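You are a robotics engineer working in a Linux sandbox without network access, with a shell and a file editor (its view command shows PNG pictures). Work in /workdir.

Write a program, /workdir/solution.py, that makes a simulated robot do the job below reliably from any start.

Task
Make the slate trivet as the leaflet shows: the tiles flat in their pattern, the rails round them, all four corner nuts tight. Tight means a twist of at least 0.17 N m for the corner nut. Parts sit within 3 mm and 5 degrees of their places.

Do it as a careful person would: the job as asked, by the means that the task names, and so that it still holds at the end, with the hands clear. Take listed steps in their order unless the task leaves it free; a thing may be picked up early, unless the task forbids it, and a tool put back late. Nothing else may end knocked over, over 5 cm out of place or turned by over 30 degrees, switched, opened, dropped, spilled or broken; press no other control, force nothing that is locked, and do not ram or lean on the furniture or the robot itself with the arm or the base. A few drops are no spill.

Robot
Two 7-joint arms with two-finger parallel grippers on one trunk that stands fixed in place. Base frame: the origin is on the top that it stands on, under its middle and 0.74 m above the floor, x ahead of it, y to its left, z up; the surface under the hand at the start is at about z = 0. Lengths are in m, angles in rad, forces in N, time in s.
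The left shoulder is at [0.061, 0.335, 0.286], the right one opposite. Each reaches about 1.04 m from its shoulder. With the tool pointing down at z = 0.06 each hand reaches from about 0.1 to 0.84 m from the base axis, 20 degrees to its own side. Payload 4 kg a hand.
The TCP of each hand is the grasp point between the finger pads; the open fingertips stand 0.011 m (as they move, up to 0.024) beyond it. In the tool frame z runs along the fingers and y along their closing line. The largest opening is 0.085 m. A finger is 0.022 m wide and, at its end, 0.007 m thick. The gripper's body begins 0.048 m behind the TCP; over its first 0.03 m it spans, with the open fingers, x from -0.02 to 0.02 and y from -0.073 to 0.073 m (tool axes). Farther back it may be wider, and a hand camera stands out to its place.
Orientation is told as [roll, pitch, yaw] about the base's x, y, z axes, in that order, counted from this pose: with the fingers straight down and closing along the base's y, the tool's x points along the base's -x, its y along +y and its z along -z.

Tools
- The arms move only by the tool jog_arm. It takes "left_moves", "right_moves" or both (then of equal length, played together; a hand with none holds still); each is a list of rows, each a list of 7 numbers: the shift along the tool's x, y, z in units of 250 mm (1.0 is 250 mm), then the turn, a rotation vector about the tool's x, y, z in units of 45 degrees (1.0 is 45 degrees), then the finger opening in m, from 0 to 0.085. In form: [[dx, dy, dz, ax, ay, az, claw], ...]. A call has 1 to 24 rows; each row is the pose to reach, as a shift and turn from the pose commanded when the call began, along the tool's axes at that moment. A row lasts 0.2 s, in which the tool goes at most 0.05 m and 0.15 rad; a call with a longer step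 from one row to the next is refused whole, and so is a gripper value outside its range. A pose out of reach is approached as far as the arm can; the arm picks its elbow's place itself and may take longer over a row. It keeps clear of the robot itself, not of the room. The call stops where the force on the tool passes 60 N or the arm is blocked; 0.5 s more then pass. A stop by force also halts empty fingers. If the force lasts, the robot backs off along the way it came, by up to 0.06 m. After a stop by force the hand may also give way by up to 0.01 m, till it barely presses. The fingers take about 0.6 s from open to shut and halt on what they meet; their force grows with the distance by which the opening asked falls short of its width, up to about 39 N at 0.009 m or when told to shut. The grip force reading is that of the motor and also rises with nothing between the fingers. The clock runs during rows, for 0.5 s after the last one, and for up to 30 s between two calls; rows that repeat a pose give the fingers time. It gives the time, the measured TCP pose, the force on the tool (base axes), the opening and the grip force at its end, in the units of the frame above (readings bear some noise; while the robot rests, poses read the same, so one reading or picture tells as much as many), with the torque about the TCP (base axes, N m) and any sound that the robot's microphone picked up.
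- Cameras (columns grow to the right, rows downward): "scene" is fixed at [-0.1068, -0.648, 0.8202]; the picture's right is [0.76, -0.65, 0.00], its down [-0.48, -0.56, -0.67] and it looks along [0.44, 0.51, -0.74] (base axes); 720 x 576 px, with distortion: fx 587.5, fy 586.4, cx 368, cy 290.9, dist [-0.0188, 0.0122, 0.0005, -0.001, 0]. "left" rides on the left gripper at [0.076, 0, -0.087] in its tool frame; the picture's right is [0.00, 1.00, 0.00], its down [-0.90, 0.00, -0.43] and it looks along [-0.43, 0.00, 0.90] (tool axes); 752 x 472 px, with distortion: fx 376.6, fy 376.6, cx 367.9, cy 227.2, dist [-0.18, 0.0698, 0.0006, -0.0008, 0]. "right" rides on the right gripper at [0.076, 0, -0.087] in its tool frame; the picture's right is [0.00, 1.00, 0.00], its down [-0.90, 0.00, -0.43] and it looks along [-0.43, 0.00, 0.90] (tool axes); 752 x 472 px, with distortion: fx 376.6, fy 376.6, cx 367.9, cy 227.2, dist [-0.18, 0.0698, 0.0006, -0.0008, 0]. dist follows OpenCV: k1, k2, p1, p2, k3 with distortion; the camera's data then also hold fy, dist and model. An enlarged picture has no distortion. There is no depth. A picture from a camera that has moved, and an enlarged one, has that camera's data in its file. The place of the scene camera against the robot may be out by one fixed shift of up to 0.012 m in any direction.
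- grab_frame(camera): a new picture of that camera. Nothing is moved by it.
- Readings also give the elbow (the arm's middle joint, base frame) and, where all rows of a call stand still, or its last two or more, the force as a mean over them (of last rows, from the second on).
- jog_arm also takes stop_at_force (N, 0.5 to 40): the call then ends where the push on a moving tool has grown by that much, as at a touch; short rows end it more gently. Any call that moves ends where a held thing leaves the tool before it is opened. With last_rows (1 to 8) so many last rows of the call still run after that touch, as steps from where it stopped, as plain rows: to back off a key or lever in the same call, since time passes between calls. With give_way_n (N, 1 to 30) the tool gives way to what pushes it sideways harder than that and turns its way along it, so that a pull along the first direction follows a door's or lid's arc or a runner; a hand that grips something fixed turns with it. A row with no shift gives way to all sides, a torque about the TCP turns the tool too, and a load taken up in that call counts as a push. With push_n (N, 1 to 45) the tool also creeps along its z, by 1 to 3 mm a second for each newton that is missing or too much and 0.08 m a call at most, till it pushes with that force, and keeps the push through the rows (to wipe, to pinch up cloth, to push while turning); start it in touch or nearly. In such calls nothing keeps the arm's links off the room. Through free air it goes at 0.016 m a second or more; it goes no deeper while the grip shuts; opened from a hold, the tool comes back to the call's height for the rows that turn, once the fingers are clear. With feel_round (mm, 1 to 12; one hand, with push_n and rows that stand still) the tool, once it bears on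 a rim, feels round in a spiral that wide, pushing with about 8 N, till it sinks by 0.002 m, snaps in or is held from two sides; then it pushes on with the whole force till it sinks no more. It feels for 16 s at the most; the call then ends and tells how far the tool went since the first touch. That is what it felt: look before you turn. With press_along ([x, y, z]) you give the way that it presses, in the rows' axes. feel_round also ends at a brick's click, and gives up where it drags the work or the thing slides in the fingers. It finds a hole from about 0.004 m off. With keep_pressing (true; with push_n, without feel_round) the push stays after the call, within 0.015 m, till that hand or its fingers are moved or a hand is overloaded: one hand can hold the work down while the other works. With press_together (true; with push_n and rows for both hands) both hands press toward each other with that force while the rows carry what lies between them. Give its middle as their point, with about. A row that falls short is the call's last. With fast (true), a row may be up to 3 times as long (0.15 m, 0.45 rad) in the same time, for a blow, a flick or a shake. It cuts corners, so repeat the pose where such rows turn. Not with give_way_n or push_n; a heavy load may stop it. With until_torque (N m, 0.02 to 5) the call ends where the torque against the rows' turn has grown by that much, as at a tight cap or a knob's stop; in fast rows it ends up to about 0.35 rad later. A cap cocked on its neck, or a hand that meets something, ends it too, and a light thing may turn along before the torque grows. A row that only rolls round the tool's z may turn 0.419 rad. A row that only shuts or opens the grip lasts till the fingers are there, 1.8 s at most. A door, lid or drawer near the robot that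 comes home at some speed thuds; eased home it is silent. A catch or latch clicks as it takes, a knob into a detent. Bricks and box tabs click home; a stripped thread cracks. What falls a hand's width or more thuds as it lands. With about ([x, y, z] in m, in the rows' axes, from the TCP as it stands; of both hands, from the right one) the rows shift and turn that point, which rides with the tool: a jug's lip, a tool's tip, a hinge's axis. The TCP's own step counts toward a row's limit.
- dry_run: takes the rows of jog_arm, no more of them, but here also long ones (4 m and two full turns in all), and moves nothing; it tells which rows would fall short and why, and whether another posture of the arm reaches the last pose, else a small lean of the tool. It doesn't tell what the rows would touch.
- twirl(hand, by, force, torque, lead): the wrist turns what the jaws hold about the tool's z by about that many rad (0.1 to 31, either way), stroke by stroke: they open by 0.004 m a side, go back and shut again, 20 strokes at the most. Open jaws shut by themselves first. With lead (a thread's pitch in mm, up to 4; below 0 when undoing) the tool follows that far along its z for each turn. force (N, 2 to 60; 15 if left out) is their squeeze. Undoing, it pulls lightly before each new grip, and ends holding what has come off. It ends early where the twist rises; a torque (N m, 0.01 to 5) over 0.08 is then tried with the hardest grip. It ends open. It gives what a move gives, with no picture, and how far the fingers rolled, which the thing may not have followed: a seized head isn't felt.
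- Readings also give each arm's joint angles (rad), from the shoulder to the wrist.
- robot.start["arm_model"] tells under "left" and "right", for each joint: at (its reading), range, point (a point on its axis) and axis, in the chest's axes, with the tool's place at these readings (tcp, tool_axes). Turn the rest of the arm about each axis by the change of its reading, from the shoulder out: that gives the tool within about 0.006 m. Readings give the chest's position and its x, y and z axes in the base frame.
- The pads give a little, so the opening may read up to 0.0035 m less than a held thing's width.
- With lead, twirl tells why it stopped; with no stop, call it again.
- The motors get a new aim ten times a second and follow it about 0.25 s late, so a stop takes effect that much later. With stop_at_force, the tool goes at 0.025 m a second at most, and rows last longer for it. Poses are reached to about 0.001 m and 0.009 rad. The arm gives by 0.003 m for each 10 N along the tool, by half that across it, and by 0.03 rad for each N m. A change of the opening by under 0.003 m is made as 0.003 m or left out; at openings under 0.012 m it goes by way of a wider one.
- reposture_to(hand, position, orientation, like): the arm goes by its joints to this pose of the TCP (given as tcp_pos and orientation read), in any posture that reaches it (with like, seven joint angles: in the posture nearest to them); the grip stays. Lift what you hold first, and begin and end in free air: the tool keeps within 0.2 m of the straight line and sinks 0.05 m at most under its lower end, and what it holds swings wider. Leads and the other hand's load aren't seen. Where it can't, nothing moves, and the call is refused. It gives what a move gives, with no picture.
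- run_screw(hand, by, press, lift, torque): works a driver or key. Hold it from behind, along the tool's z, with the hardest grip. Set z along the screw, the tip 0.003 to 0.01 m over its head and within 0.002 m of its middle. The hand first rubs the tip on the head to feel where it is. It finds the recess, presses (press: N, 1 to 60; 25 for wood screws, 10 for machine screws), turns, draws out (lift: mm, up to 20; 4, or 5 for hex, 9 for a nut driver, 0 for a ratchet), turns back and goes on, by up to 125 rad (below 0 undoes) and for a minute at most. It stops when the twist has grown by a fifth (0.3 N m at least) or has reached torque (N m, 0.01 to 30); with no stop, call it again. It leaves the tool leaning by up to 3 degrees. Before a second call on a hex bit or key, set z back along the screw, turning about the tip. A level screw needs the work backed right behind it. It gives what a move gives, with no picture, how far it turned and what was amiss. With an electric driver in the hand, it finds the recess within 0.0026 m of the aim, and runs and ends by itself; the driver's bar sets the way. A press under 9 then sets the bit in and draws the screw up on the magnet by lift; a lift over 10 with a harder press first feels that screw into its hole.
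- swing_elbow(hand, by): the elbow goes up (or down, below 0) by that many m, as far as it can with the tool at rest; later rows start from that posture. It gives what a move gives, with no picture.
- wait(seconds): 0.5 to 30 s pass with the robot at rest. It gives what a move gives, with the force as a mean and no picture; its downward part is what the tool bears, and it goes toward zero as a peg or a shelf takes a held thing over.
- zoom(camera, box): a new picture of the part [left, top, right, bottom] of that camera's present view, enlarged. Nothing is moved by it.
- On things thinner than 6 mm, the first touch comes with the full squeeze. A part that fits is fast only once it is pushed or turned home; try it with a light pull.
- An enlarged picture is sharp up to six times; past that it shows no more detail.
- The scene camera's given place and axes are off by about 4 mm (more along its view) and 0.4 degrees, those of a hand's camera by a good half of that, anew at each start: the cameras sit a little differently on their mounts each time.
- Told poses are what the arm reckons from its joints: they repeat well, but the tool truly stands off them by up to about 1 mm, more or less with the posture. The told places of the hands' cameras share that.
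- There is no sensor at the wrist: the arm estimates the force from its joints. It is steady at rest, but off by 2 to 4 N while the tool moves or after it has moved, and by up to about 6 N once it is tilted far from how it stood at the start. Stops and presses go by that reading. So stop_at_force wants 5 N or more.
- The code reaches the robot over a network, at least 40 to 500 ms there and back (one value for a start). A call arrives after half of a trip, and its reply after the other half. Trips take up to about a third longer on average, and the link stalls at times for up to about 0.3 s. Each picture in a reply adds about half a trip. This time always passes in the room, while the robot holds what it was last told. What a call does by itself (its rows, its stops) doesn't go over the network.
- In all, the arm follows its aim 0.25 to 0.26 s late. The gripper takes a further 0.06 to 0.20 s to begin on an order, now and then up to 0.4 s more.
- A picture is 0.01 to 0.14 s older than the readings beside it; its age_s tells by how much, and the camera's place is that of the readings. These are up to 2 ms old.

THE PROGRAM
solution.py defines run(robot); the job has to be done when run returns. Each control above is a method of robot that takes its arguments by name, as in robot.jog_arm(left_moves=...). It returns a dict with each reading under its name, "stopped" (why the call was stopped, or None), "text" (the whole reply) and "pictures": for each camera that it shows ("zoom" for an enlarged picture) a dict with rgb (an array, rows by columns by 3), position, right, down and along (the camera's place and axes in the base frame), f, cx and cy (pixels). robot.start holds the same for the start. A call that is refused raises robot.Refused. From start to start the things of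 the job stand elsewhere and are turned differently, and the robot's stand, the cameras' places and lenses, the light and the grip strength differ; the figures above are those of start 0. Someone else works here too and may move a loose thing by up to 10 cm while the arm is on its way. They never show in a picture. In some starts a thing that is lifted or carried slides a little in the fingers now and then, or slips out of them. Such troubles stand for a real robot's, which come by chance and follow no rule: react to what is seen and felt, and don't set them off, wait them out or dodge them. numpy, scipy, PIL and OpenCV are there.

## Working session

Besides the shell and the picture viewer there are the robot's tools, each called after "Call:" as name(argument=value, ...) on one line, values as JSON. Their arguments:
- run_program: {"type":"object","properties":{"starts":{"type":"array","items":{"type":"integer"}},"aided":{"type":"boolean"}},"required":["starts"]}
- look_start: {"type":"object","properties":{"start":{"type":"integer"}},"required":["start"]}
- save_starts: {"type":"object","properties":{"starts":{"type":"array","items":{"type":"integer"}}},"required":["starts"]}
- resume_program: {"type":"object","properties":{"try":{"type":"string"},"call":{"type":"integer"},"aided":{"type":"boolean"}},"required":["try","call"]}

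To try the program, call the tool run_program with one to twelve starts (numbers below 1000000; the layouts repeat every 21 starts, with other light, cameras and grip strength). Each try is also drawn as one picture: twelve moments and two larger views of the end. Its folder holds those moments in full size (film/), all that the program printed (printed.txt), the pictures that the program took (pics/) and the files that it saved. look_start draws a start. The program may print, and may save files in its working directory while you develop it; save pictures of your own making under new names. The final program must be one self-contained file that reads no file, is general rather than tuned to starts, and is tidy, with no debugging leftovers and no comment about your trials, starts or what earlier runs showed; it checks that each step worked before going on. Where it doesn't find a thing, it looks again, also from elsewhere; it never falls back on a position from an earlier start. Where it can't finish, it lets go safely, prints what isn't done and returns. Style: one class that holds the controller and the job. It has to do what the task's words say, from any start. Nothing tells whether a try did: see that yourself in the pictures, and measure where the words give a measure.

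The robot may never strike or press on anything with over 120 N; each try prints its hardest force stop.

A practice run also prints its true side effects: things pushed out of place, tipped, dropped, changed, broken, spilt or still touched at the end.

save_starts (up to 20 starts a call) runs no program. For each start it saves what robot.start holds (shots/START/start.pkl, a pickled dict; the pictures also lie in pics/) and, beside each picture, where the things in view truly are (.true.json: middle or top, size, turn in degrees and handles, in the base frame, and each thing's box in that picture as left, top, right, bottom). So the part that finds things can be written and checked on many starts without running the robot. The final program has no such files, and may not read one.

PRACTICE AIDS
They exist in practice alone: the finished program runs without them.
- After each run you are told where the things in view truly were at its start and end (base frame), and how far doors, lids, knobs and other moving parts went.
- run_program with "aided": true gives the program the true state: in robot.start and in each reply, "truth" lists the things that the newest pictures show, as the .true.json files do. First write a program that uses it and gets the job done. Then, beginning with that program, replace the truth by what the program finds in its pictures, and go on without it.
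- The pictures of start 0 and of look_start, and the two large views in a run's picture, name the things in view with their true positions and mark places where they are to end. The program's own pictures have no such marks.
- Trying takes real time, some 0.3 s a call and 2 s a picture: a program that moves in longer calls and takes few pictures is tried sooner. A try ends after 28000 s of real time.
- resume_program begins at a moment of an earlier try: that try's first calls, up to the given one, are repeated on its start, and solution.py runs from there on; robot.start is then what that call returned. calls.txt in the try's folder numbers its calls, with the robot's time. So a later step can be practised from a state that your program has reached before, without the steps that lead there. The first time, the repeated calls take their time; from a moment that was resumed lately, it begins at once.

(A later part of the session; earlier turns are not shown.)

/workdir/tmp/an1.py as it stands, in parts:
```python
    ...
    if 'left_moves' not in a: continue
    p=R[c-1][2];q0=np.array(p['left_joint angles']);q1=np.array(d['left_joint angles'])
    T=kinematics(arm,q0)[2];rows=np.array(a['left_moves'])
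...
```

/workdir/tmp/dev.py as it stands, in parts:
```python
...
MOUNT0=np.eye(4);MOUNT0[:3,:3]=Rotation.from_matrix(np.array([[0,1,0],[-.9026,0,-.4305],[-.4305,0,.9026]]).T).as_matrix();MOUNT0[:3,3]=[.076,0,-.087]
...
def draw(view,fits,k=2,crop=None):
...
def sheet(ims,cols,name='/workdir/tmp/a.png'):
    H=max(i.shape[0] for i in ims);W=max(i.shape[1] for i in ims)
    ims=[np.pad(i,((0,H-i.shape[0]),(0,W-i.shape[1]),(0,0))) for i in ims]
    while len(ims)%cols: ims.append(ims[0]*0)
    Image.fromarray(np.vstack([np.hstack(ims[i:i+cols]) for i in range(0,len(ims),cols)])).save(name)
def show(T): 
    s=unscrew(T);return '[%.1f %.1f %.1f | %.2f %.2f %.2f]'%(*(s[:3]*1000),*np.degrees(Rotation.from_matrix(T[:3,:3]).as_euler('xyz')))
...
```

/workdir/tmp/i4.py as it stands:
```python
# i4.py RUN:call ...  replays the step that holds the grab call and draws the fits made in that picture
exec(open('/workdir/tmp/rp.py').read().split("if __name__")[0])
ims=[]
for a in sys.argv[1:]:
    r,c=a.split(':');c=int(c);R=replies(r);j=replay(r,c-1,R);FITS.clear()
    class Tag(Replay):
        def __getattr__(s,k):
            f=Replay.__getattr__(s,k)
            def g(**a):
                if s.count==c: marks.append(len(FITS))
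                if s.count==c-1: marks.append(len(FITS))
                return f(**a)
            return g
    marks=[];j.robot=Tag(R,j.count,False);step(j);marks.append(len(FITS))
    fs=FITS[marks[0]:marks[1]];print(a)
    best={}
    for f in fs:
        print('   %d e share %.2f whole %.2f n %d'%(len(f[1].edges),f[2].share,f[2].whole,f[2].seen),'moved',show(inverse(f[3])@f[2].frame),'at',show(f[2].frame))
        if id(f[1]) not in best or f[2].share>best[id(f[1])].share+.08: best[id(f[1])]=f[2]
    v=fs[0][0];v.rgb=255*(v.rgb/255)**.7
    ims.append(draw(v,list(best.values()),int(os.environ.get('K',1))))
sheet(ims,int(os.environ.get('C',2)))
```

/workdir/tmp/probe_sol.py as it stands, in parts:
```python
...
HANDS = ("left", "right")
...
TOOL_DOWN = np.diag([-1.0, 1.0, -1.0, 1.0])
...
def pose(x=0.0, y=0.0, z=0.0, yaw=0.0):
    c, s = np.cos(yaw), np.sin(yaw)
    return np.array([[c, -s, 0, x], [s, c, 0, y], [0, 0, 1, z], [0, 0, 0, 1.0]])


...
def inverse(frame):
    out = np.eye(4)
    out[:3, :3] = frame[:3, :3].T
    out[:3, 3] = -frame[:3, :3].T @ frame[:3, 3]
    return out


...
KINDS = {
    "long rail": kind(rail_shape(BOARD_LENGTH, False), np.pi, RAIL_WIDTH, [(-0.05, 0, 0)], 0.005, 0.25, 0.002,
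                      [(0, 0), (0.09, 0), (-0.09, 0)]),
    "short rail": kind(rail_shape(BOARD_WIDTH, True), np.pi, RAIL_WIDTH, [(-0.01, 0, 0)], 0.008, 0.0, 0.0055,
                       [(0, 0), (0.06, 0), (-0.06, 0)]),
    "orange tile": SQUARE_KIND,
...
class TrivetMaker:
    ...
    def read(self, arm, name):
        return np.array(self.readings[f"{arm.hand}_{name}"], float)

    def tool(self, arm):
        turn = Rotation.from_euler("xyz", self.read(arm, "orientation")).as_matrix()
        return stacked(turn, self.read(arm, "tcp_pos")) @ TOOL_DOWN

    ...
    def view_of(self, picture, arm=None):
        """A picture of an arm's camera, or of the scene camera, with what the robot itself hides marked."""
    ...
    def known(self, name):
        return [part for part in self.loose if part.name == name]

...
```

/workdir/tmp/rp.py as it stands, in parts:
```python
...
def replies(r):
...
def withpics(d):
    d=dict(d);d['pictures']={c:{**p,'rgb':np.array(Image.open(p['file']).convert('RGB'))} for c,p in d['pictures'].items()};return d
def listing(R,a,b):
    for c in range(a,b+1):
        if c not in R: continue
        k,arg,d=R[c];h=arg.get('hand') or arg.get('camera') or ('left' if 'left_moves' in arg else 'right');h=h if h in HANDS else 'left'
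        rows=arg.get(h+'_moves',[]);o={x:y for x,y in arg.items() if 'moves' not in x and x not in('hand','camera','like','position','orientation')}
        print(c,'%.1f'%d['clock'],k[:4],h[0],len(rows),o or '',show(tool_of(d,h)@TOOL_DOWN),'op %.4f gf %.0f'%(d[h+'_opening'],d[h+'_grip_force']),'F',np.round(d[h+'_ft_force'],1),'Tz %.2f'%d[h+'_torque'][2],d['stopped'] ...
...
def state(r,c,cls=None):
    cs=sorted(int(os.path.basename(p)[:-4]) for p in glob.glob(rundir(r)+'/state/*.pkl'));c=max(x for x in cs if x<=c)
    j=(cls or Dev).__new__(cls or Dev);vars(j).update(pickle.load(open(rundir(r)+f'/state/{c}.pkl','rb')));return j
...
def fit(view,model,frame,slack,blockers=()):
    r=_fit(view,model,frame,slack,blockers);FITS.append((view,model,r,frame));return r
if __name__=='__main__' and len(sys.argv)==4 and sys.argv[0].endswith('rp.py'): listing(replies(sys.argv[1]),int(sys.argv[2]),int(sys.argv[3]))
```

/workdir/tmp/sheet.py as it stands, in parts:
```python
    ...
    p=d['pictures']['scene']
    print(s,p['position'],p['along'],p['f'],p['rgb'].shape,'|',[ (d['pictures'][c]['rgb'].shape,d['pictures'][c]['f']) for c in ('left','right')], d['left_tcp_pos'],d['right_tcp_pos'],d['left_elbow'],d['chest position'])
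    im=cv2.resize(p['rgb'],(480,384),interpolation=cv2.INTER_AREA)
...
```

View /workdir/tmp/a.png

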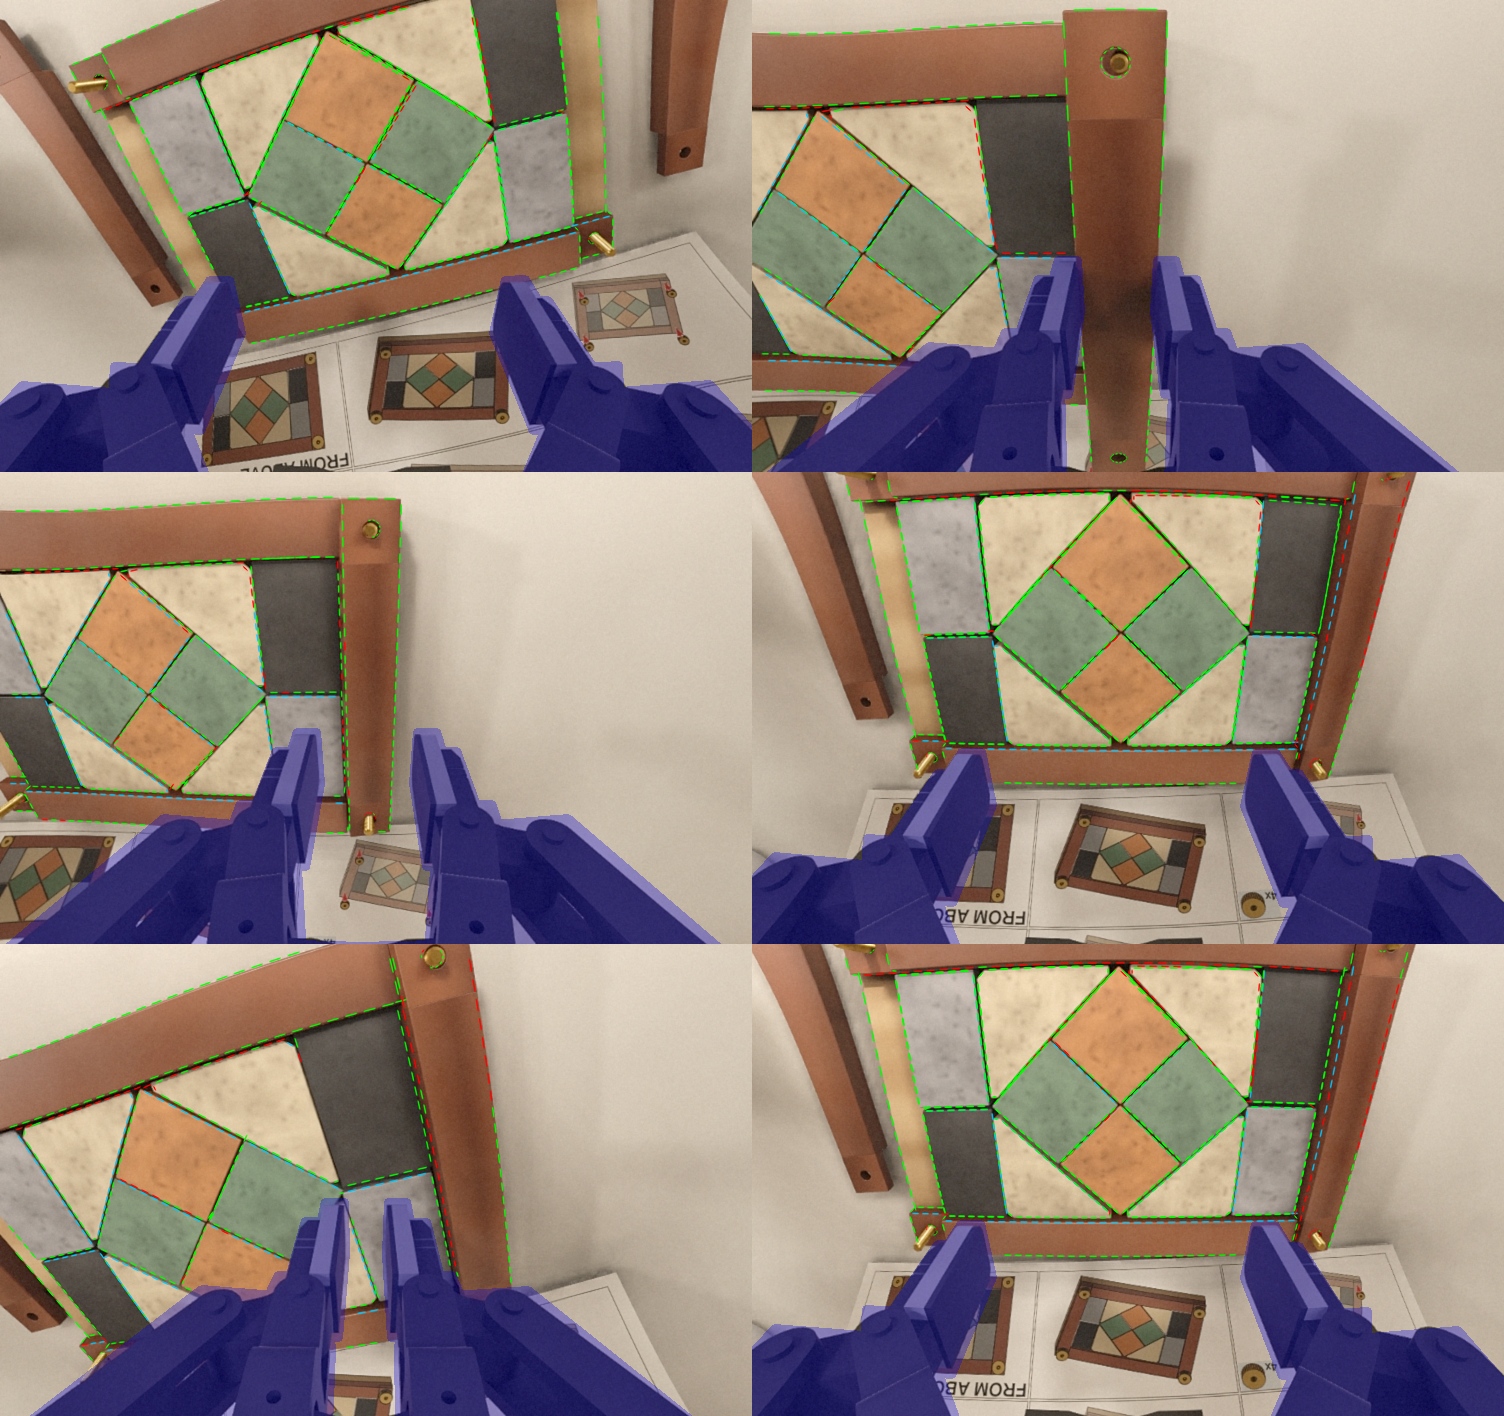

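```bash
cd /workdir; K=1 C=2 python tmp/i4.py 21_5:428 21_8:184 21_9:129 21_11:254 21_11:296 21_20:219 | grep -v "^   [0-9]* e share 0.[0-3]"
```

```text
mishap the short rail isn't where it was
21_5:428
   160 e share 0.61 whole 0.59 n 51 moved [-5.8 3.6 -0.2 | -0.00 0.00 -1.41] at [992.6 -28.5 -0.2 | -0.00 0.00 96.09]
   60 e share 0.64 whole 0.69 n 25 moved [-4.1 0.4 -0.0 | -0.00 -0.00 -0.00] at [987.3 34.1 -0.0 | -0.00 -0.00 -0.00]
   60 e share 0.77 whole 0.83 n 30 moved [-2.3 -4.1 -0.0 | 0.00 -0.00 -0.00] at [985.2 55.6 -0.0 | 0.00 -0.00 -0.00]
   160 e share 0.41 whole 0.64 n 56 moved [2.8 -1.3 -0.0 | -0.00 -0.00 -0.59] at [1000.4 -15.4 0.1 | -0.00 -0.00 96.06]
   160 e share 0.57 whole 0.59 n 51 moved [-9.4 8.0 -0.1 | 0.00 -0.00 -0.56] at [992.5 -28.6 -0.0 | 0.00 -0.00 96.09]
mishap the beige tile isn't where it was
21_8:184
   80 e share 1.00 whole 1.00 n 37 moved [-0.9 1.2 0.3 | -0.00 0.00 -1.40] at [145.7 -216.1 0.3 | -0.00 0.00 61.21]
   60 e share 1.00 whole 1.00 n 36 moved [-0.7 0.4 0.0 | 0.00 -0.00 -0.00] at [164.4 -319.4 0.0 | 0.00 -0.00 -0.00]
   80 e share 1.00 whole 1.00 n 37 moved [1.7 0.4 0.1 | 0.00 0.00 -0.27] at [145.6 -216.2 0.1 | 0.00 0.00 61.21]
   80 e share 1.00 whole 1.00 n 37 moved [1.7 0.4 0.1 | -0.00 -0.00 -0.28] at [145.6 -216.1 0.1 | -0.00 -0.00 61.20]
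mishap the green tile isn't where it was
21_9:129
   68 e share 1.00 whole 0.62 n 20 moved [0.4 4.6 -0.2 | -0.00 -0.00 -8.30] at [241.8 571.3 -0.2 | -0.00 -0.00 25.45]
mishap the beige tile isn't where it was
21_11:254
   80 e share 1.00 whole 0.76 n 28 moved [-2.4 3.1 -0.1 | 0.00 -0.00 -2.15] at [664.8 -668.0 -0.1 | 0.00 -0.00 83.93]
mishap the black tile isn't where it was
21_11:296
   1314 e share 0.70 whole 0.57 n 233 moved [0.5 0.3 0.4 | 0.08 -0.35 0.21] at [436.4 -130.2 20.4 | 0.08 -0.35 138.00]
   72 e share 0.50 whole 0.35 n 12 moved [-0.0 -2.5 -0.0 | -0.00 -0.00 0.43] at [346.7 -94.6 21.0 | 0.08 -0.35 138.43]
   72 e share 0.62 whole 0.38 n 13 moved [-1.1 -3.0 -0.1 | 0.00 -0.00 -0.20] at [347.9 -94.8 20.9 | 0.08 -0.35 137.80]
   72 e share 0.56 whole 1.00 n 34 moved [9.4 1.8 -0.1 | 0.00 -0.00 0.36] at [327.7 -77.1 19.8 | 0.25 -0.19 137.87]
mishap the beige tile isn't where it was
21_20:219
   80 e share 0.70 whole 0.71 n 27 moved [3.5 -4.5 0.1 | 0.00 0.00 2.25] at [-0.9 -497.9 0.1 | 0.00 0.00 135.29]
   80 e share 0.41 whole 1.00 n 39 moved [-2.7 -2.2 -0.1 | 0.00 -0.00 2.36] at [121.0 -562.3 -0.1 | 0.00 -0.00 -107.20]
   80 e share 0.59 whole 1.00 n 39 moved [4.8 4.9 0.1 | 0.00 -0.00 7.57] at [71.6 -561.4 0.1 | 0.00 -0.00 -0.25]
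   80 e share 0.67 whole 1.00 n 39 moved [-1.2 -4.4 0.0 | -0.00 -0.00 2.51] at [97.5 -574.6 0.0 | -0.00 -0.00 65.12]
   72 e share 0.47 whole 1.00 n 36 moved [2.0 4.3 0.1 | 0.00 0.00 -5.75] at [25.0 -462.0 0.1 | 0.00 0.00 60.57]
   72 e share 0.64 whole 1.00 n 36 moved [2.2 -2.4 -0.0 | -0.00 -0.00 16.16] at [39.3 -480.7 -0.0 | -0.00 -0.00 44.58]
   60 e share 0.69 whole 1.00 n 36 moved [1.3 3.7 0.0 | -0.00 0.00 -0.00] at [147.5 -579.8 0.0 | -0.00 0.00 -0.00]
   60 e share 0.44 whole 1.00 n 36 moved [-4.8 -2.8 -0.1 | -0.00 -0.00 0.00] at [1.4 -486.4 -0.1 | -0.00 -0.00 0.00]
   60 e share 0.64 whole 1.00 n 36 moved [-6.0 -3.2 -0.2 | -0.00 -0.00 -0.00] at [58.2 -490.8 -0.2 | -0.00 -0.00 -0.00]
   60 e share 0.61 whole 1.00 n 36 moved [0.0 0.4 -0.0 | 0.00 0.00 0.00] at [76.2 -549.2 -0.0 | 0.00 0.00 0.00]
   60 e share 0.56 whole 1.00 n 36 moved [-7.2 -2.3 -0.2 | 0.00 -0.00 -0.00] at [68.9 -501.9 -0.2 | 0.00 -0.00 -0.00]
   80 e share 0.46 whole 1.00 n 39 moved [-0.1 -4.2 -0.0 | -0.00 0.00 15.33] at [34.1 -474.2 -0.0 | -0.00 0.00 -91.57]
```

View /workdir/tmp/a.png

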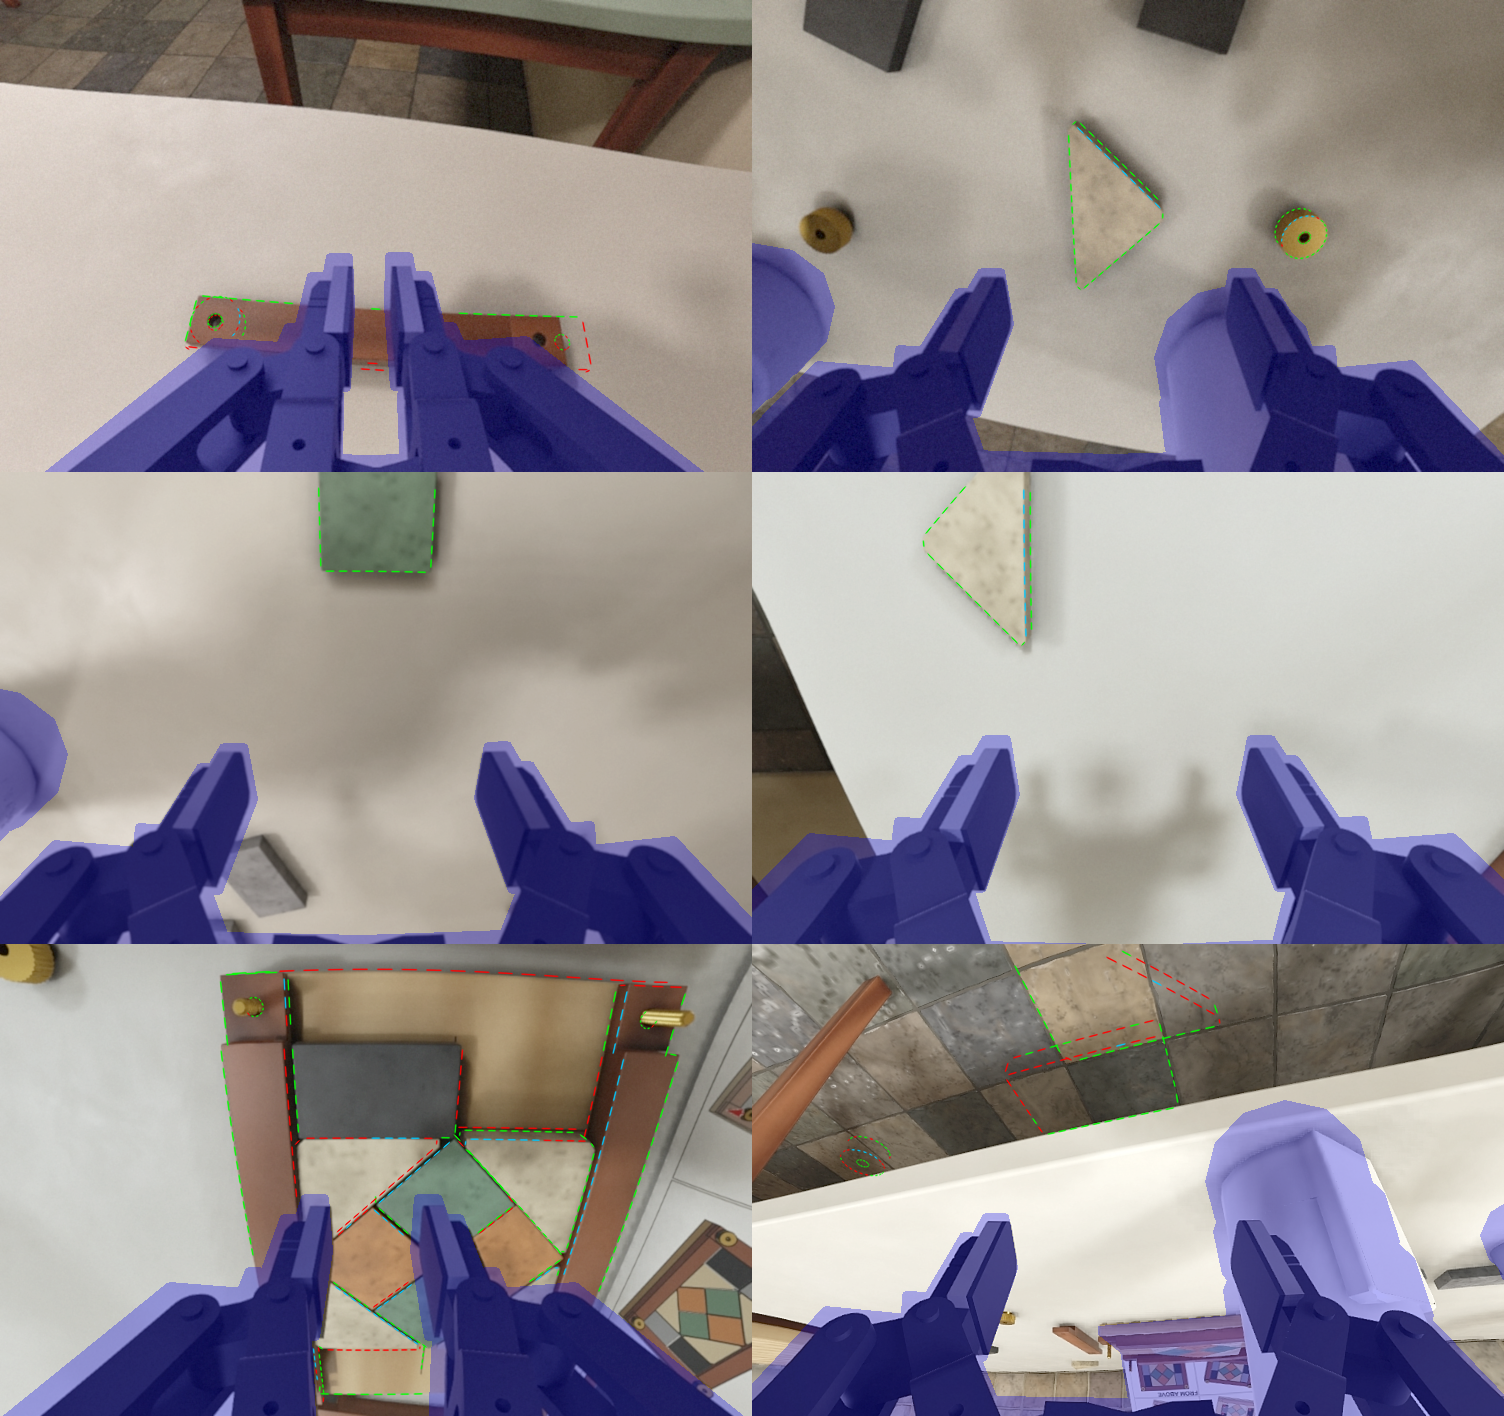

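```bash
cd /workdir; cat > tmp/vw.py <<'E'
exec(open('/workdir/tmp/rp.py').read().split("if __name__")[0])
def view_at(r,c,R=None):
    R=R or replies(r);j=state(r,c-1);d=withpics(R[c][2]);h=list(d['pictures'])[0];j.readings.update(d);arm=j.arms[HANDS.index(h)]
    return j,arm,j.view_of(d['pictures'][h],arm)
E
python - <<'E'
exec(open('/workdir/tmp/vw.py').read())
j,arm,v=view_at('21_5',428)
print(show(j.tool(arm)@TOOL_DOWN),'mount',show(arm.mount),[show(p.frame) for p in j.known('short rail')])
T=pose(.999,-.020,0,np.radians(97));ims=[]
for sl in [(.003,.0015,.0003,0,0,.01),(.003,.003,.003,0,0,.01),(.005,.005,.005,0.01,0.01,.02)]:
    r=fit(v,KINDS['short rail'].shape,T,sl);print(r.share,r.whole,show(r.frame));ims.append(draw(v,[r],3,(160,270,620,400)))
j,arm,v=view_at('21_7',47)
p=j.known('long rail')[0];print(show(p.frame))
for x in (0,.009,-.009):
    r=fit(v,KINDS['long rail'].shape,p.frame@pose(x),(.003,.0015,.0003,0,0,.01));print(r.share,r.whole,show(r.frame))
    if x==0: ims.append(draw(v,[r],2,(0,0,690,472)))
sheet(ims,1)
E
```

```text
[977.8 -21.5 75.9 | 0.40 57.12 -169.60] mount [-2.4 -2.5 -3.5 | -0.25 0.27 0.38] ['[999.2 -23.5 0.0 | 0.00 0.00 96.45]']
0.41509433962264153 0.6091954022988506 [996.2 -18.3 -0.1 | -0.00 -0.00 97.66]
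0.9387755102040817 0.5632183908045977 [995.0 -24.2 -8.2 | 0.00 -0.00 96.04]
1.0 0.5287356321839081 [996.1 -22.1 -12.2 | 0.23 0.12 96.03]
[213.4 -347.8 0.0 | 0.00 0.00 133.76]
0.9772727272727273 0.8543689320388349 [213.8 -347.3 0.1 | -0.00 -0.00 133.84]
0.8061224489795918 0.9514563106796117 [207.0 -340.2 -0.1 | -0.00 -0.00 133.84]
0.9772727272727273 0.8543689320388349 [213.8 -347.3 0.1 | -0.00 0.00 133.84]
```

View /workdir/tmp/a.png

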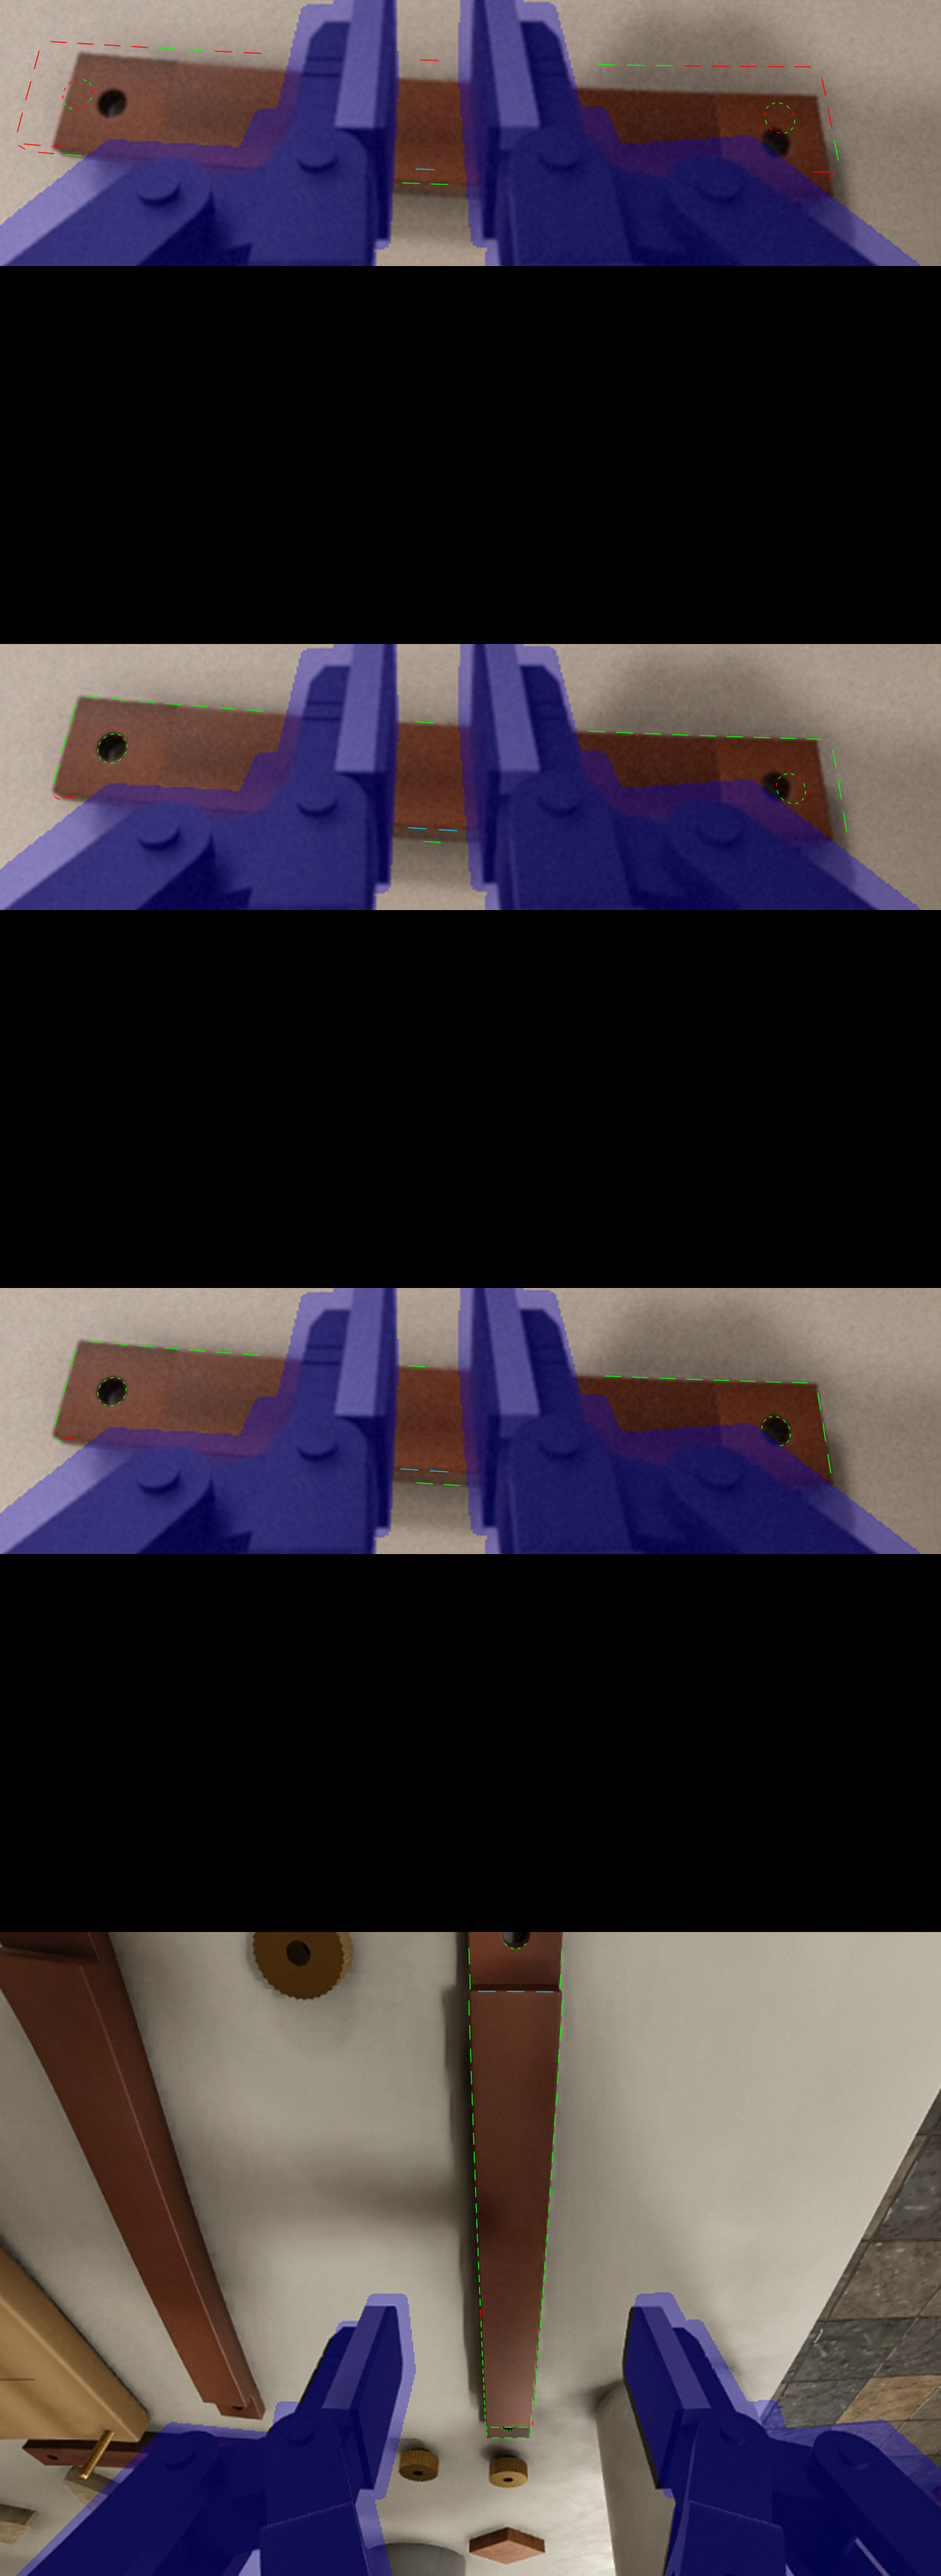

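```bash
cd /workdir; python tmp/rp.py 21_5 424 431 | cut -c1-200;  python tmp/rp.py 21_5 519 533 | cut -c1-200; python - <<'E'
exec(open('/workdir/tmp/vw.py').read())
R=replies('21_5')
for c in (427,428,429):
    d=R[c][2];print(c,d['clock'],d['left_joint angles'],d['left_tcp_pos'],{k:v for k,v in d['pictures'].get('left',{}).items() if k in('position','age_s')})
print(R[428][2]['text'])
j,arm,v=view_at('21_5',428,R)
print(show(inverse(j.tool(arm))@v.told),show(MOUNT0))
E
```

```text
424 587.8 jog_ l 6  [472.4 323.4 271.2 | 0.00 0.23 -112.13] op 0.0848 gf 0 F [1.7 1.  0.8] Tz 0.13  
425 592.5 jog_ r 17  [977.8 -23.6 40.3 | 0.40 56.89 -169.02] op 0.0135 gf 0 F [-4.3 -1.5 -2. ] Tz 0.31  
426 593.5 jog_ r 2 {'stop_at_force': 6} [979.5 -23.3 38.7 | 0.40 57.18 -169.02] op 0.0135 gf 0 F [-5.8 -1.7  1.7] Tz 0.36  
427 594.3 jog_ r 1  [977.8 -21.5 75.9 | 0.40 57.12 -169.60] op 0.0135 gf 0 F [-6.6 -2.8 -1.1] Tz 0.27  
428 594.3 grab r 0  [977.8 -21.5 75.9 | 0.40 57.12 -169.60] op 0.0135 gf 0 F [-6.6 -2.8 -1.1] Tz 0.27  ['473_right.png']
429 595.6 wait r 0 {'seconds': 0.5} [978.1 -22.3 73.6 | 0.40 57.18 -169.60] op 0.0135 gf 0 F [-4.5 -3.2 -1.4] Tz 0.43  
430 597.2 jog_ r 1  [979.0 -22.0 85.9 | 0.40 57.18 -169.54] op 0.0135 gf 0 F [-4.9 -2.3 -2. ] Tz 0.21  
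431 601.9 jog_ r 19  [705.9 -115.9 200.0 | -0.11 0.00 66.41] op 0.0853 gf 0 F [ 0.  -0.3  1.2] Tz -0.05  
519 799.1 wait r 0 {'seconds': 0.5} [461.0 -306.0 360.7 | 0.11 0.11 -150.52] op 0.0853 gf 0 F [-0.9  1.8 -0.3] Tz -0.10  
520 802.2 jog_ l 11  [344.1 235.2 280.5 | 0.11 0.17 -66.58] op 0.0848 gf 0 F [1.5 0.3 1. ] Tz -0.01  
521 802.2 grab l 0  [344.1 235.2 280.5 | 0.11 0.17 -66.58] op 0.0848 gf 0 F [1.5 0.3 1. ] Tz -0.01  ['572_left.png']
522 805.2 jog_ l 8  [508.7 -4.6 280.7 | 0.11 0.17 -84.80] op 0.0848 gf 0 F [1.5 1.4 1.3] Tz 0.04  
523 805.2 grab l 0  [508.7 -4.6 280.7 | 0.11 0.17 -84.80] op 0.0848 gf 0 F [1.5 1.4 1.3] Tz 0.04  ['574_left.png']
524 808.1 jog_ l 9  [619.9 330.1 280.1 | 0.00 0.00 -111.21] op 0.0848 gf 0 F [ 0.9  0.1 -0.1] Tz 0.08  
525 808.1 grab l 0  [619.9 330.1 280.1 | 0.00 0.00 -111.21] op 0.0848 gf 0 F [ 0.9  0.1 -0.1] Tz 0.08  ['576_left.png']
526 812.8 jog_ l 13  [914.9 46.7 77.0 | -0.23 57.30 173.72] op 0.0135 gf 0 F [2.  1.7 1.5] Tz -0.42  
527 812.8 grab l 0  [914.9 46.7 77.0 | -0.23 57.30 173.72] op 0.0135 gf 0 F [2.  1.7 1.5] Tz -0.42  ['578_left.png']
528 814.9 jog_ l 4  [973.9 41.3 54.6 | 0.11 57.70 173.84] op 0.0135 gf 0 F [3.2 0.9 2.8] Tz -0.39  
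529 816.5 jog_ l 5 {'stop_at_force': 6} [973.3 43.4 37.8 | -0.11 57.58 173.78] op 0.0135 gf 0 F [2.6 1.4 0.9] Tz -0.38 stopped in row 5 (left hand): the force on the tool changed by as much as was ask
530 821.1 jog_ l 20  [852.7 -44.5 37.9 | -0.06 57.41 173.72] op 0.0135 gf 0 F [3.3 2.  4.1] Tz -0.43  
531 821.8 jog_ l 1  [852.6 -44.5 37.9 | 0.00 57.41 173.72] op 0.0135 gf 0 F [2.  2.6 5.2] Tz -0.45  
532 822.6 jog_ l 1  [853.1 -44.7 37.9 | 0.00 57.30 173.72] op 0.0135 gf 0 F [1.4 2.5 5.2] Tz -0.45  
533 824.5 jog_ l 3  [795.1 -38.6 74.1 | -0.11 57.24 173.72] op 0.0135 gf 0 F [1.5 1.7 0.6] Tz -0.40  
427 594.3 [0.26, 0.284, 0.323, 1.651, -0.093, 1.22, -1.103] [0.4724, 0.3234, 0.2712] {}
428 594.3 [0.26, 0.284, 0.323, 1.651, -0.093, 1.22, -1.103] [0.4724, 0.3234, 0.2712] {}
429 595.6 [0.26, 0.284, 0.323, 1.653, -0.093, 1.22, -1.103] [0.4724, 0.3235, 0.2712] {}
taken
[72.6 1.7 -85.8 | -25.67 -0.07 90.03] [76.0 0.0 -87.0 | -25.50 0.00 90.00]
```

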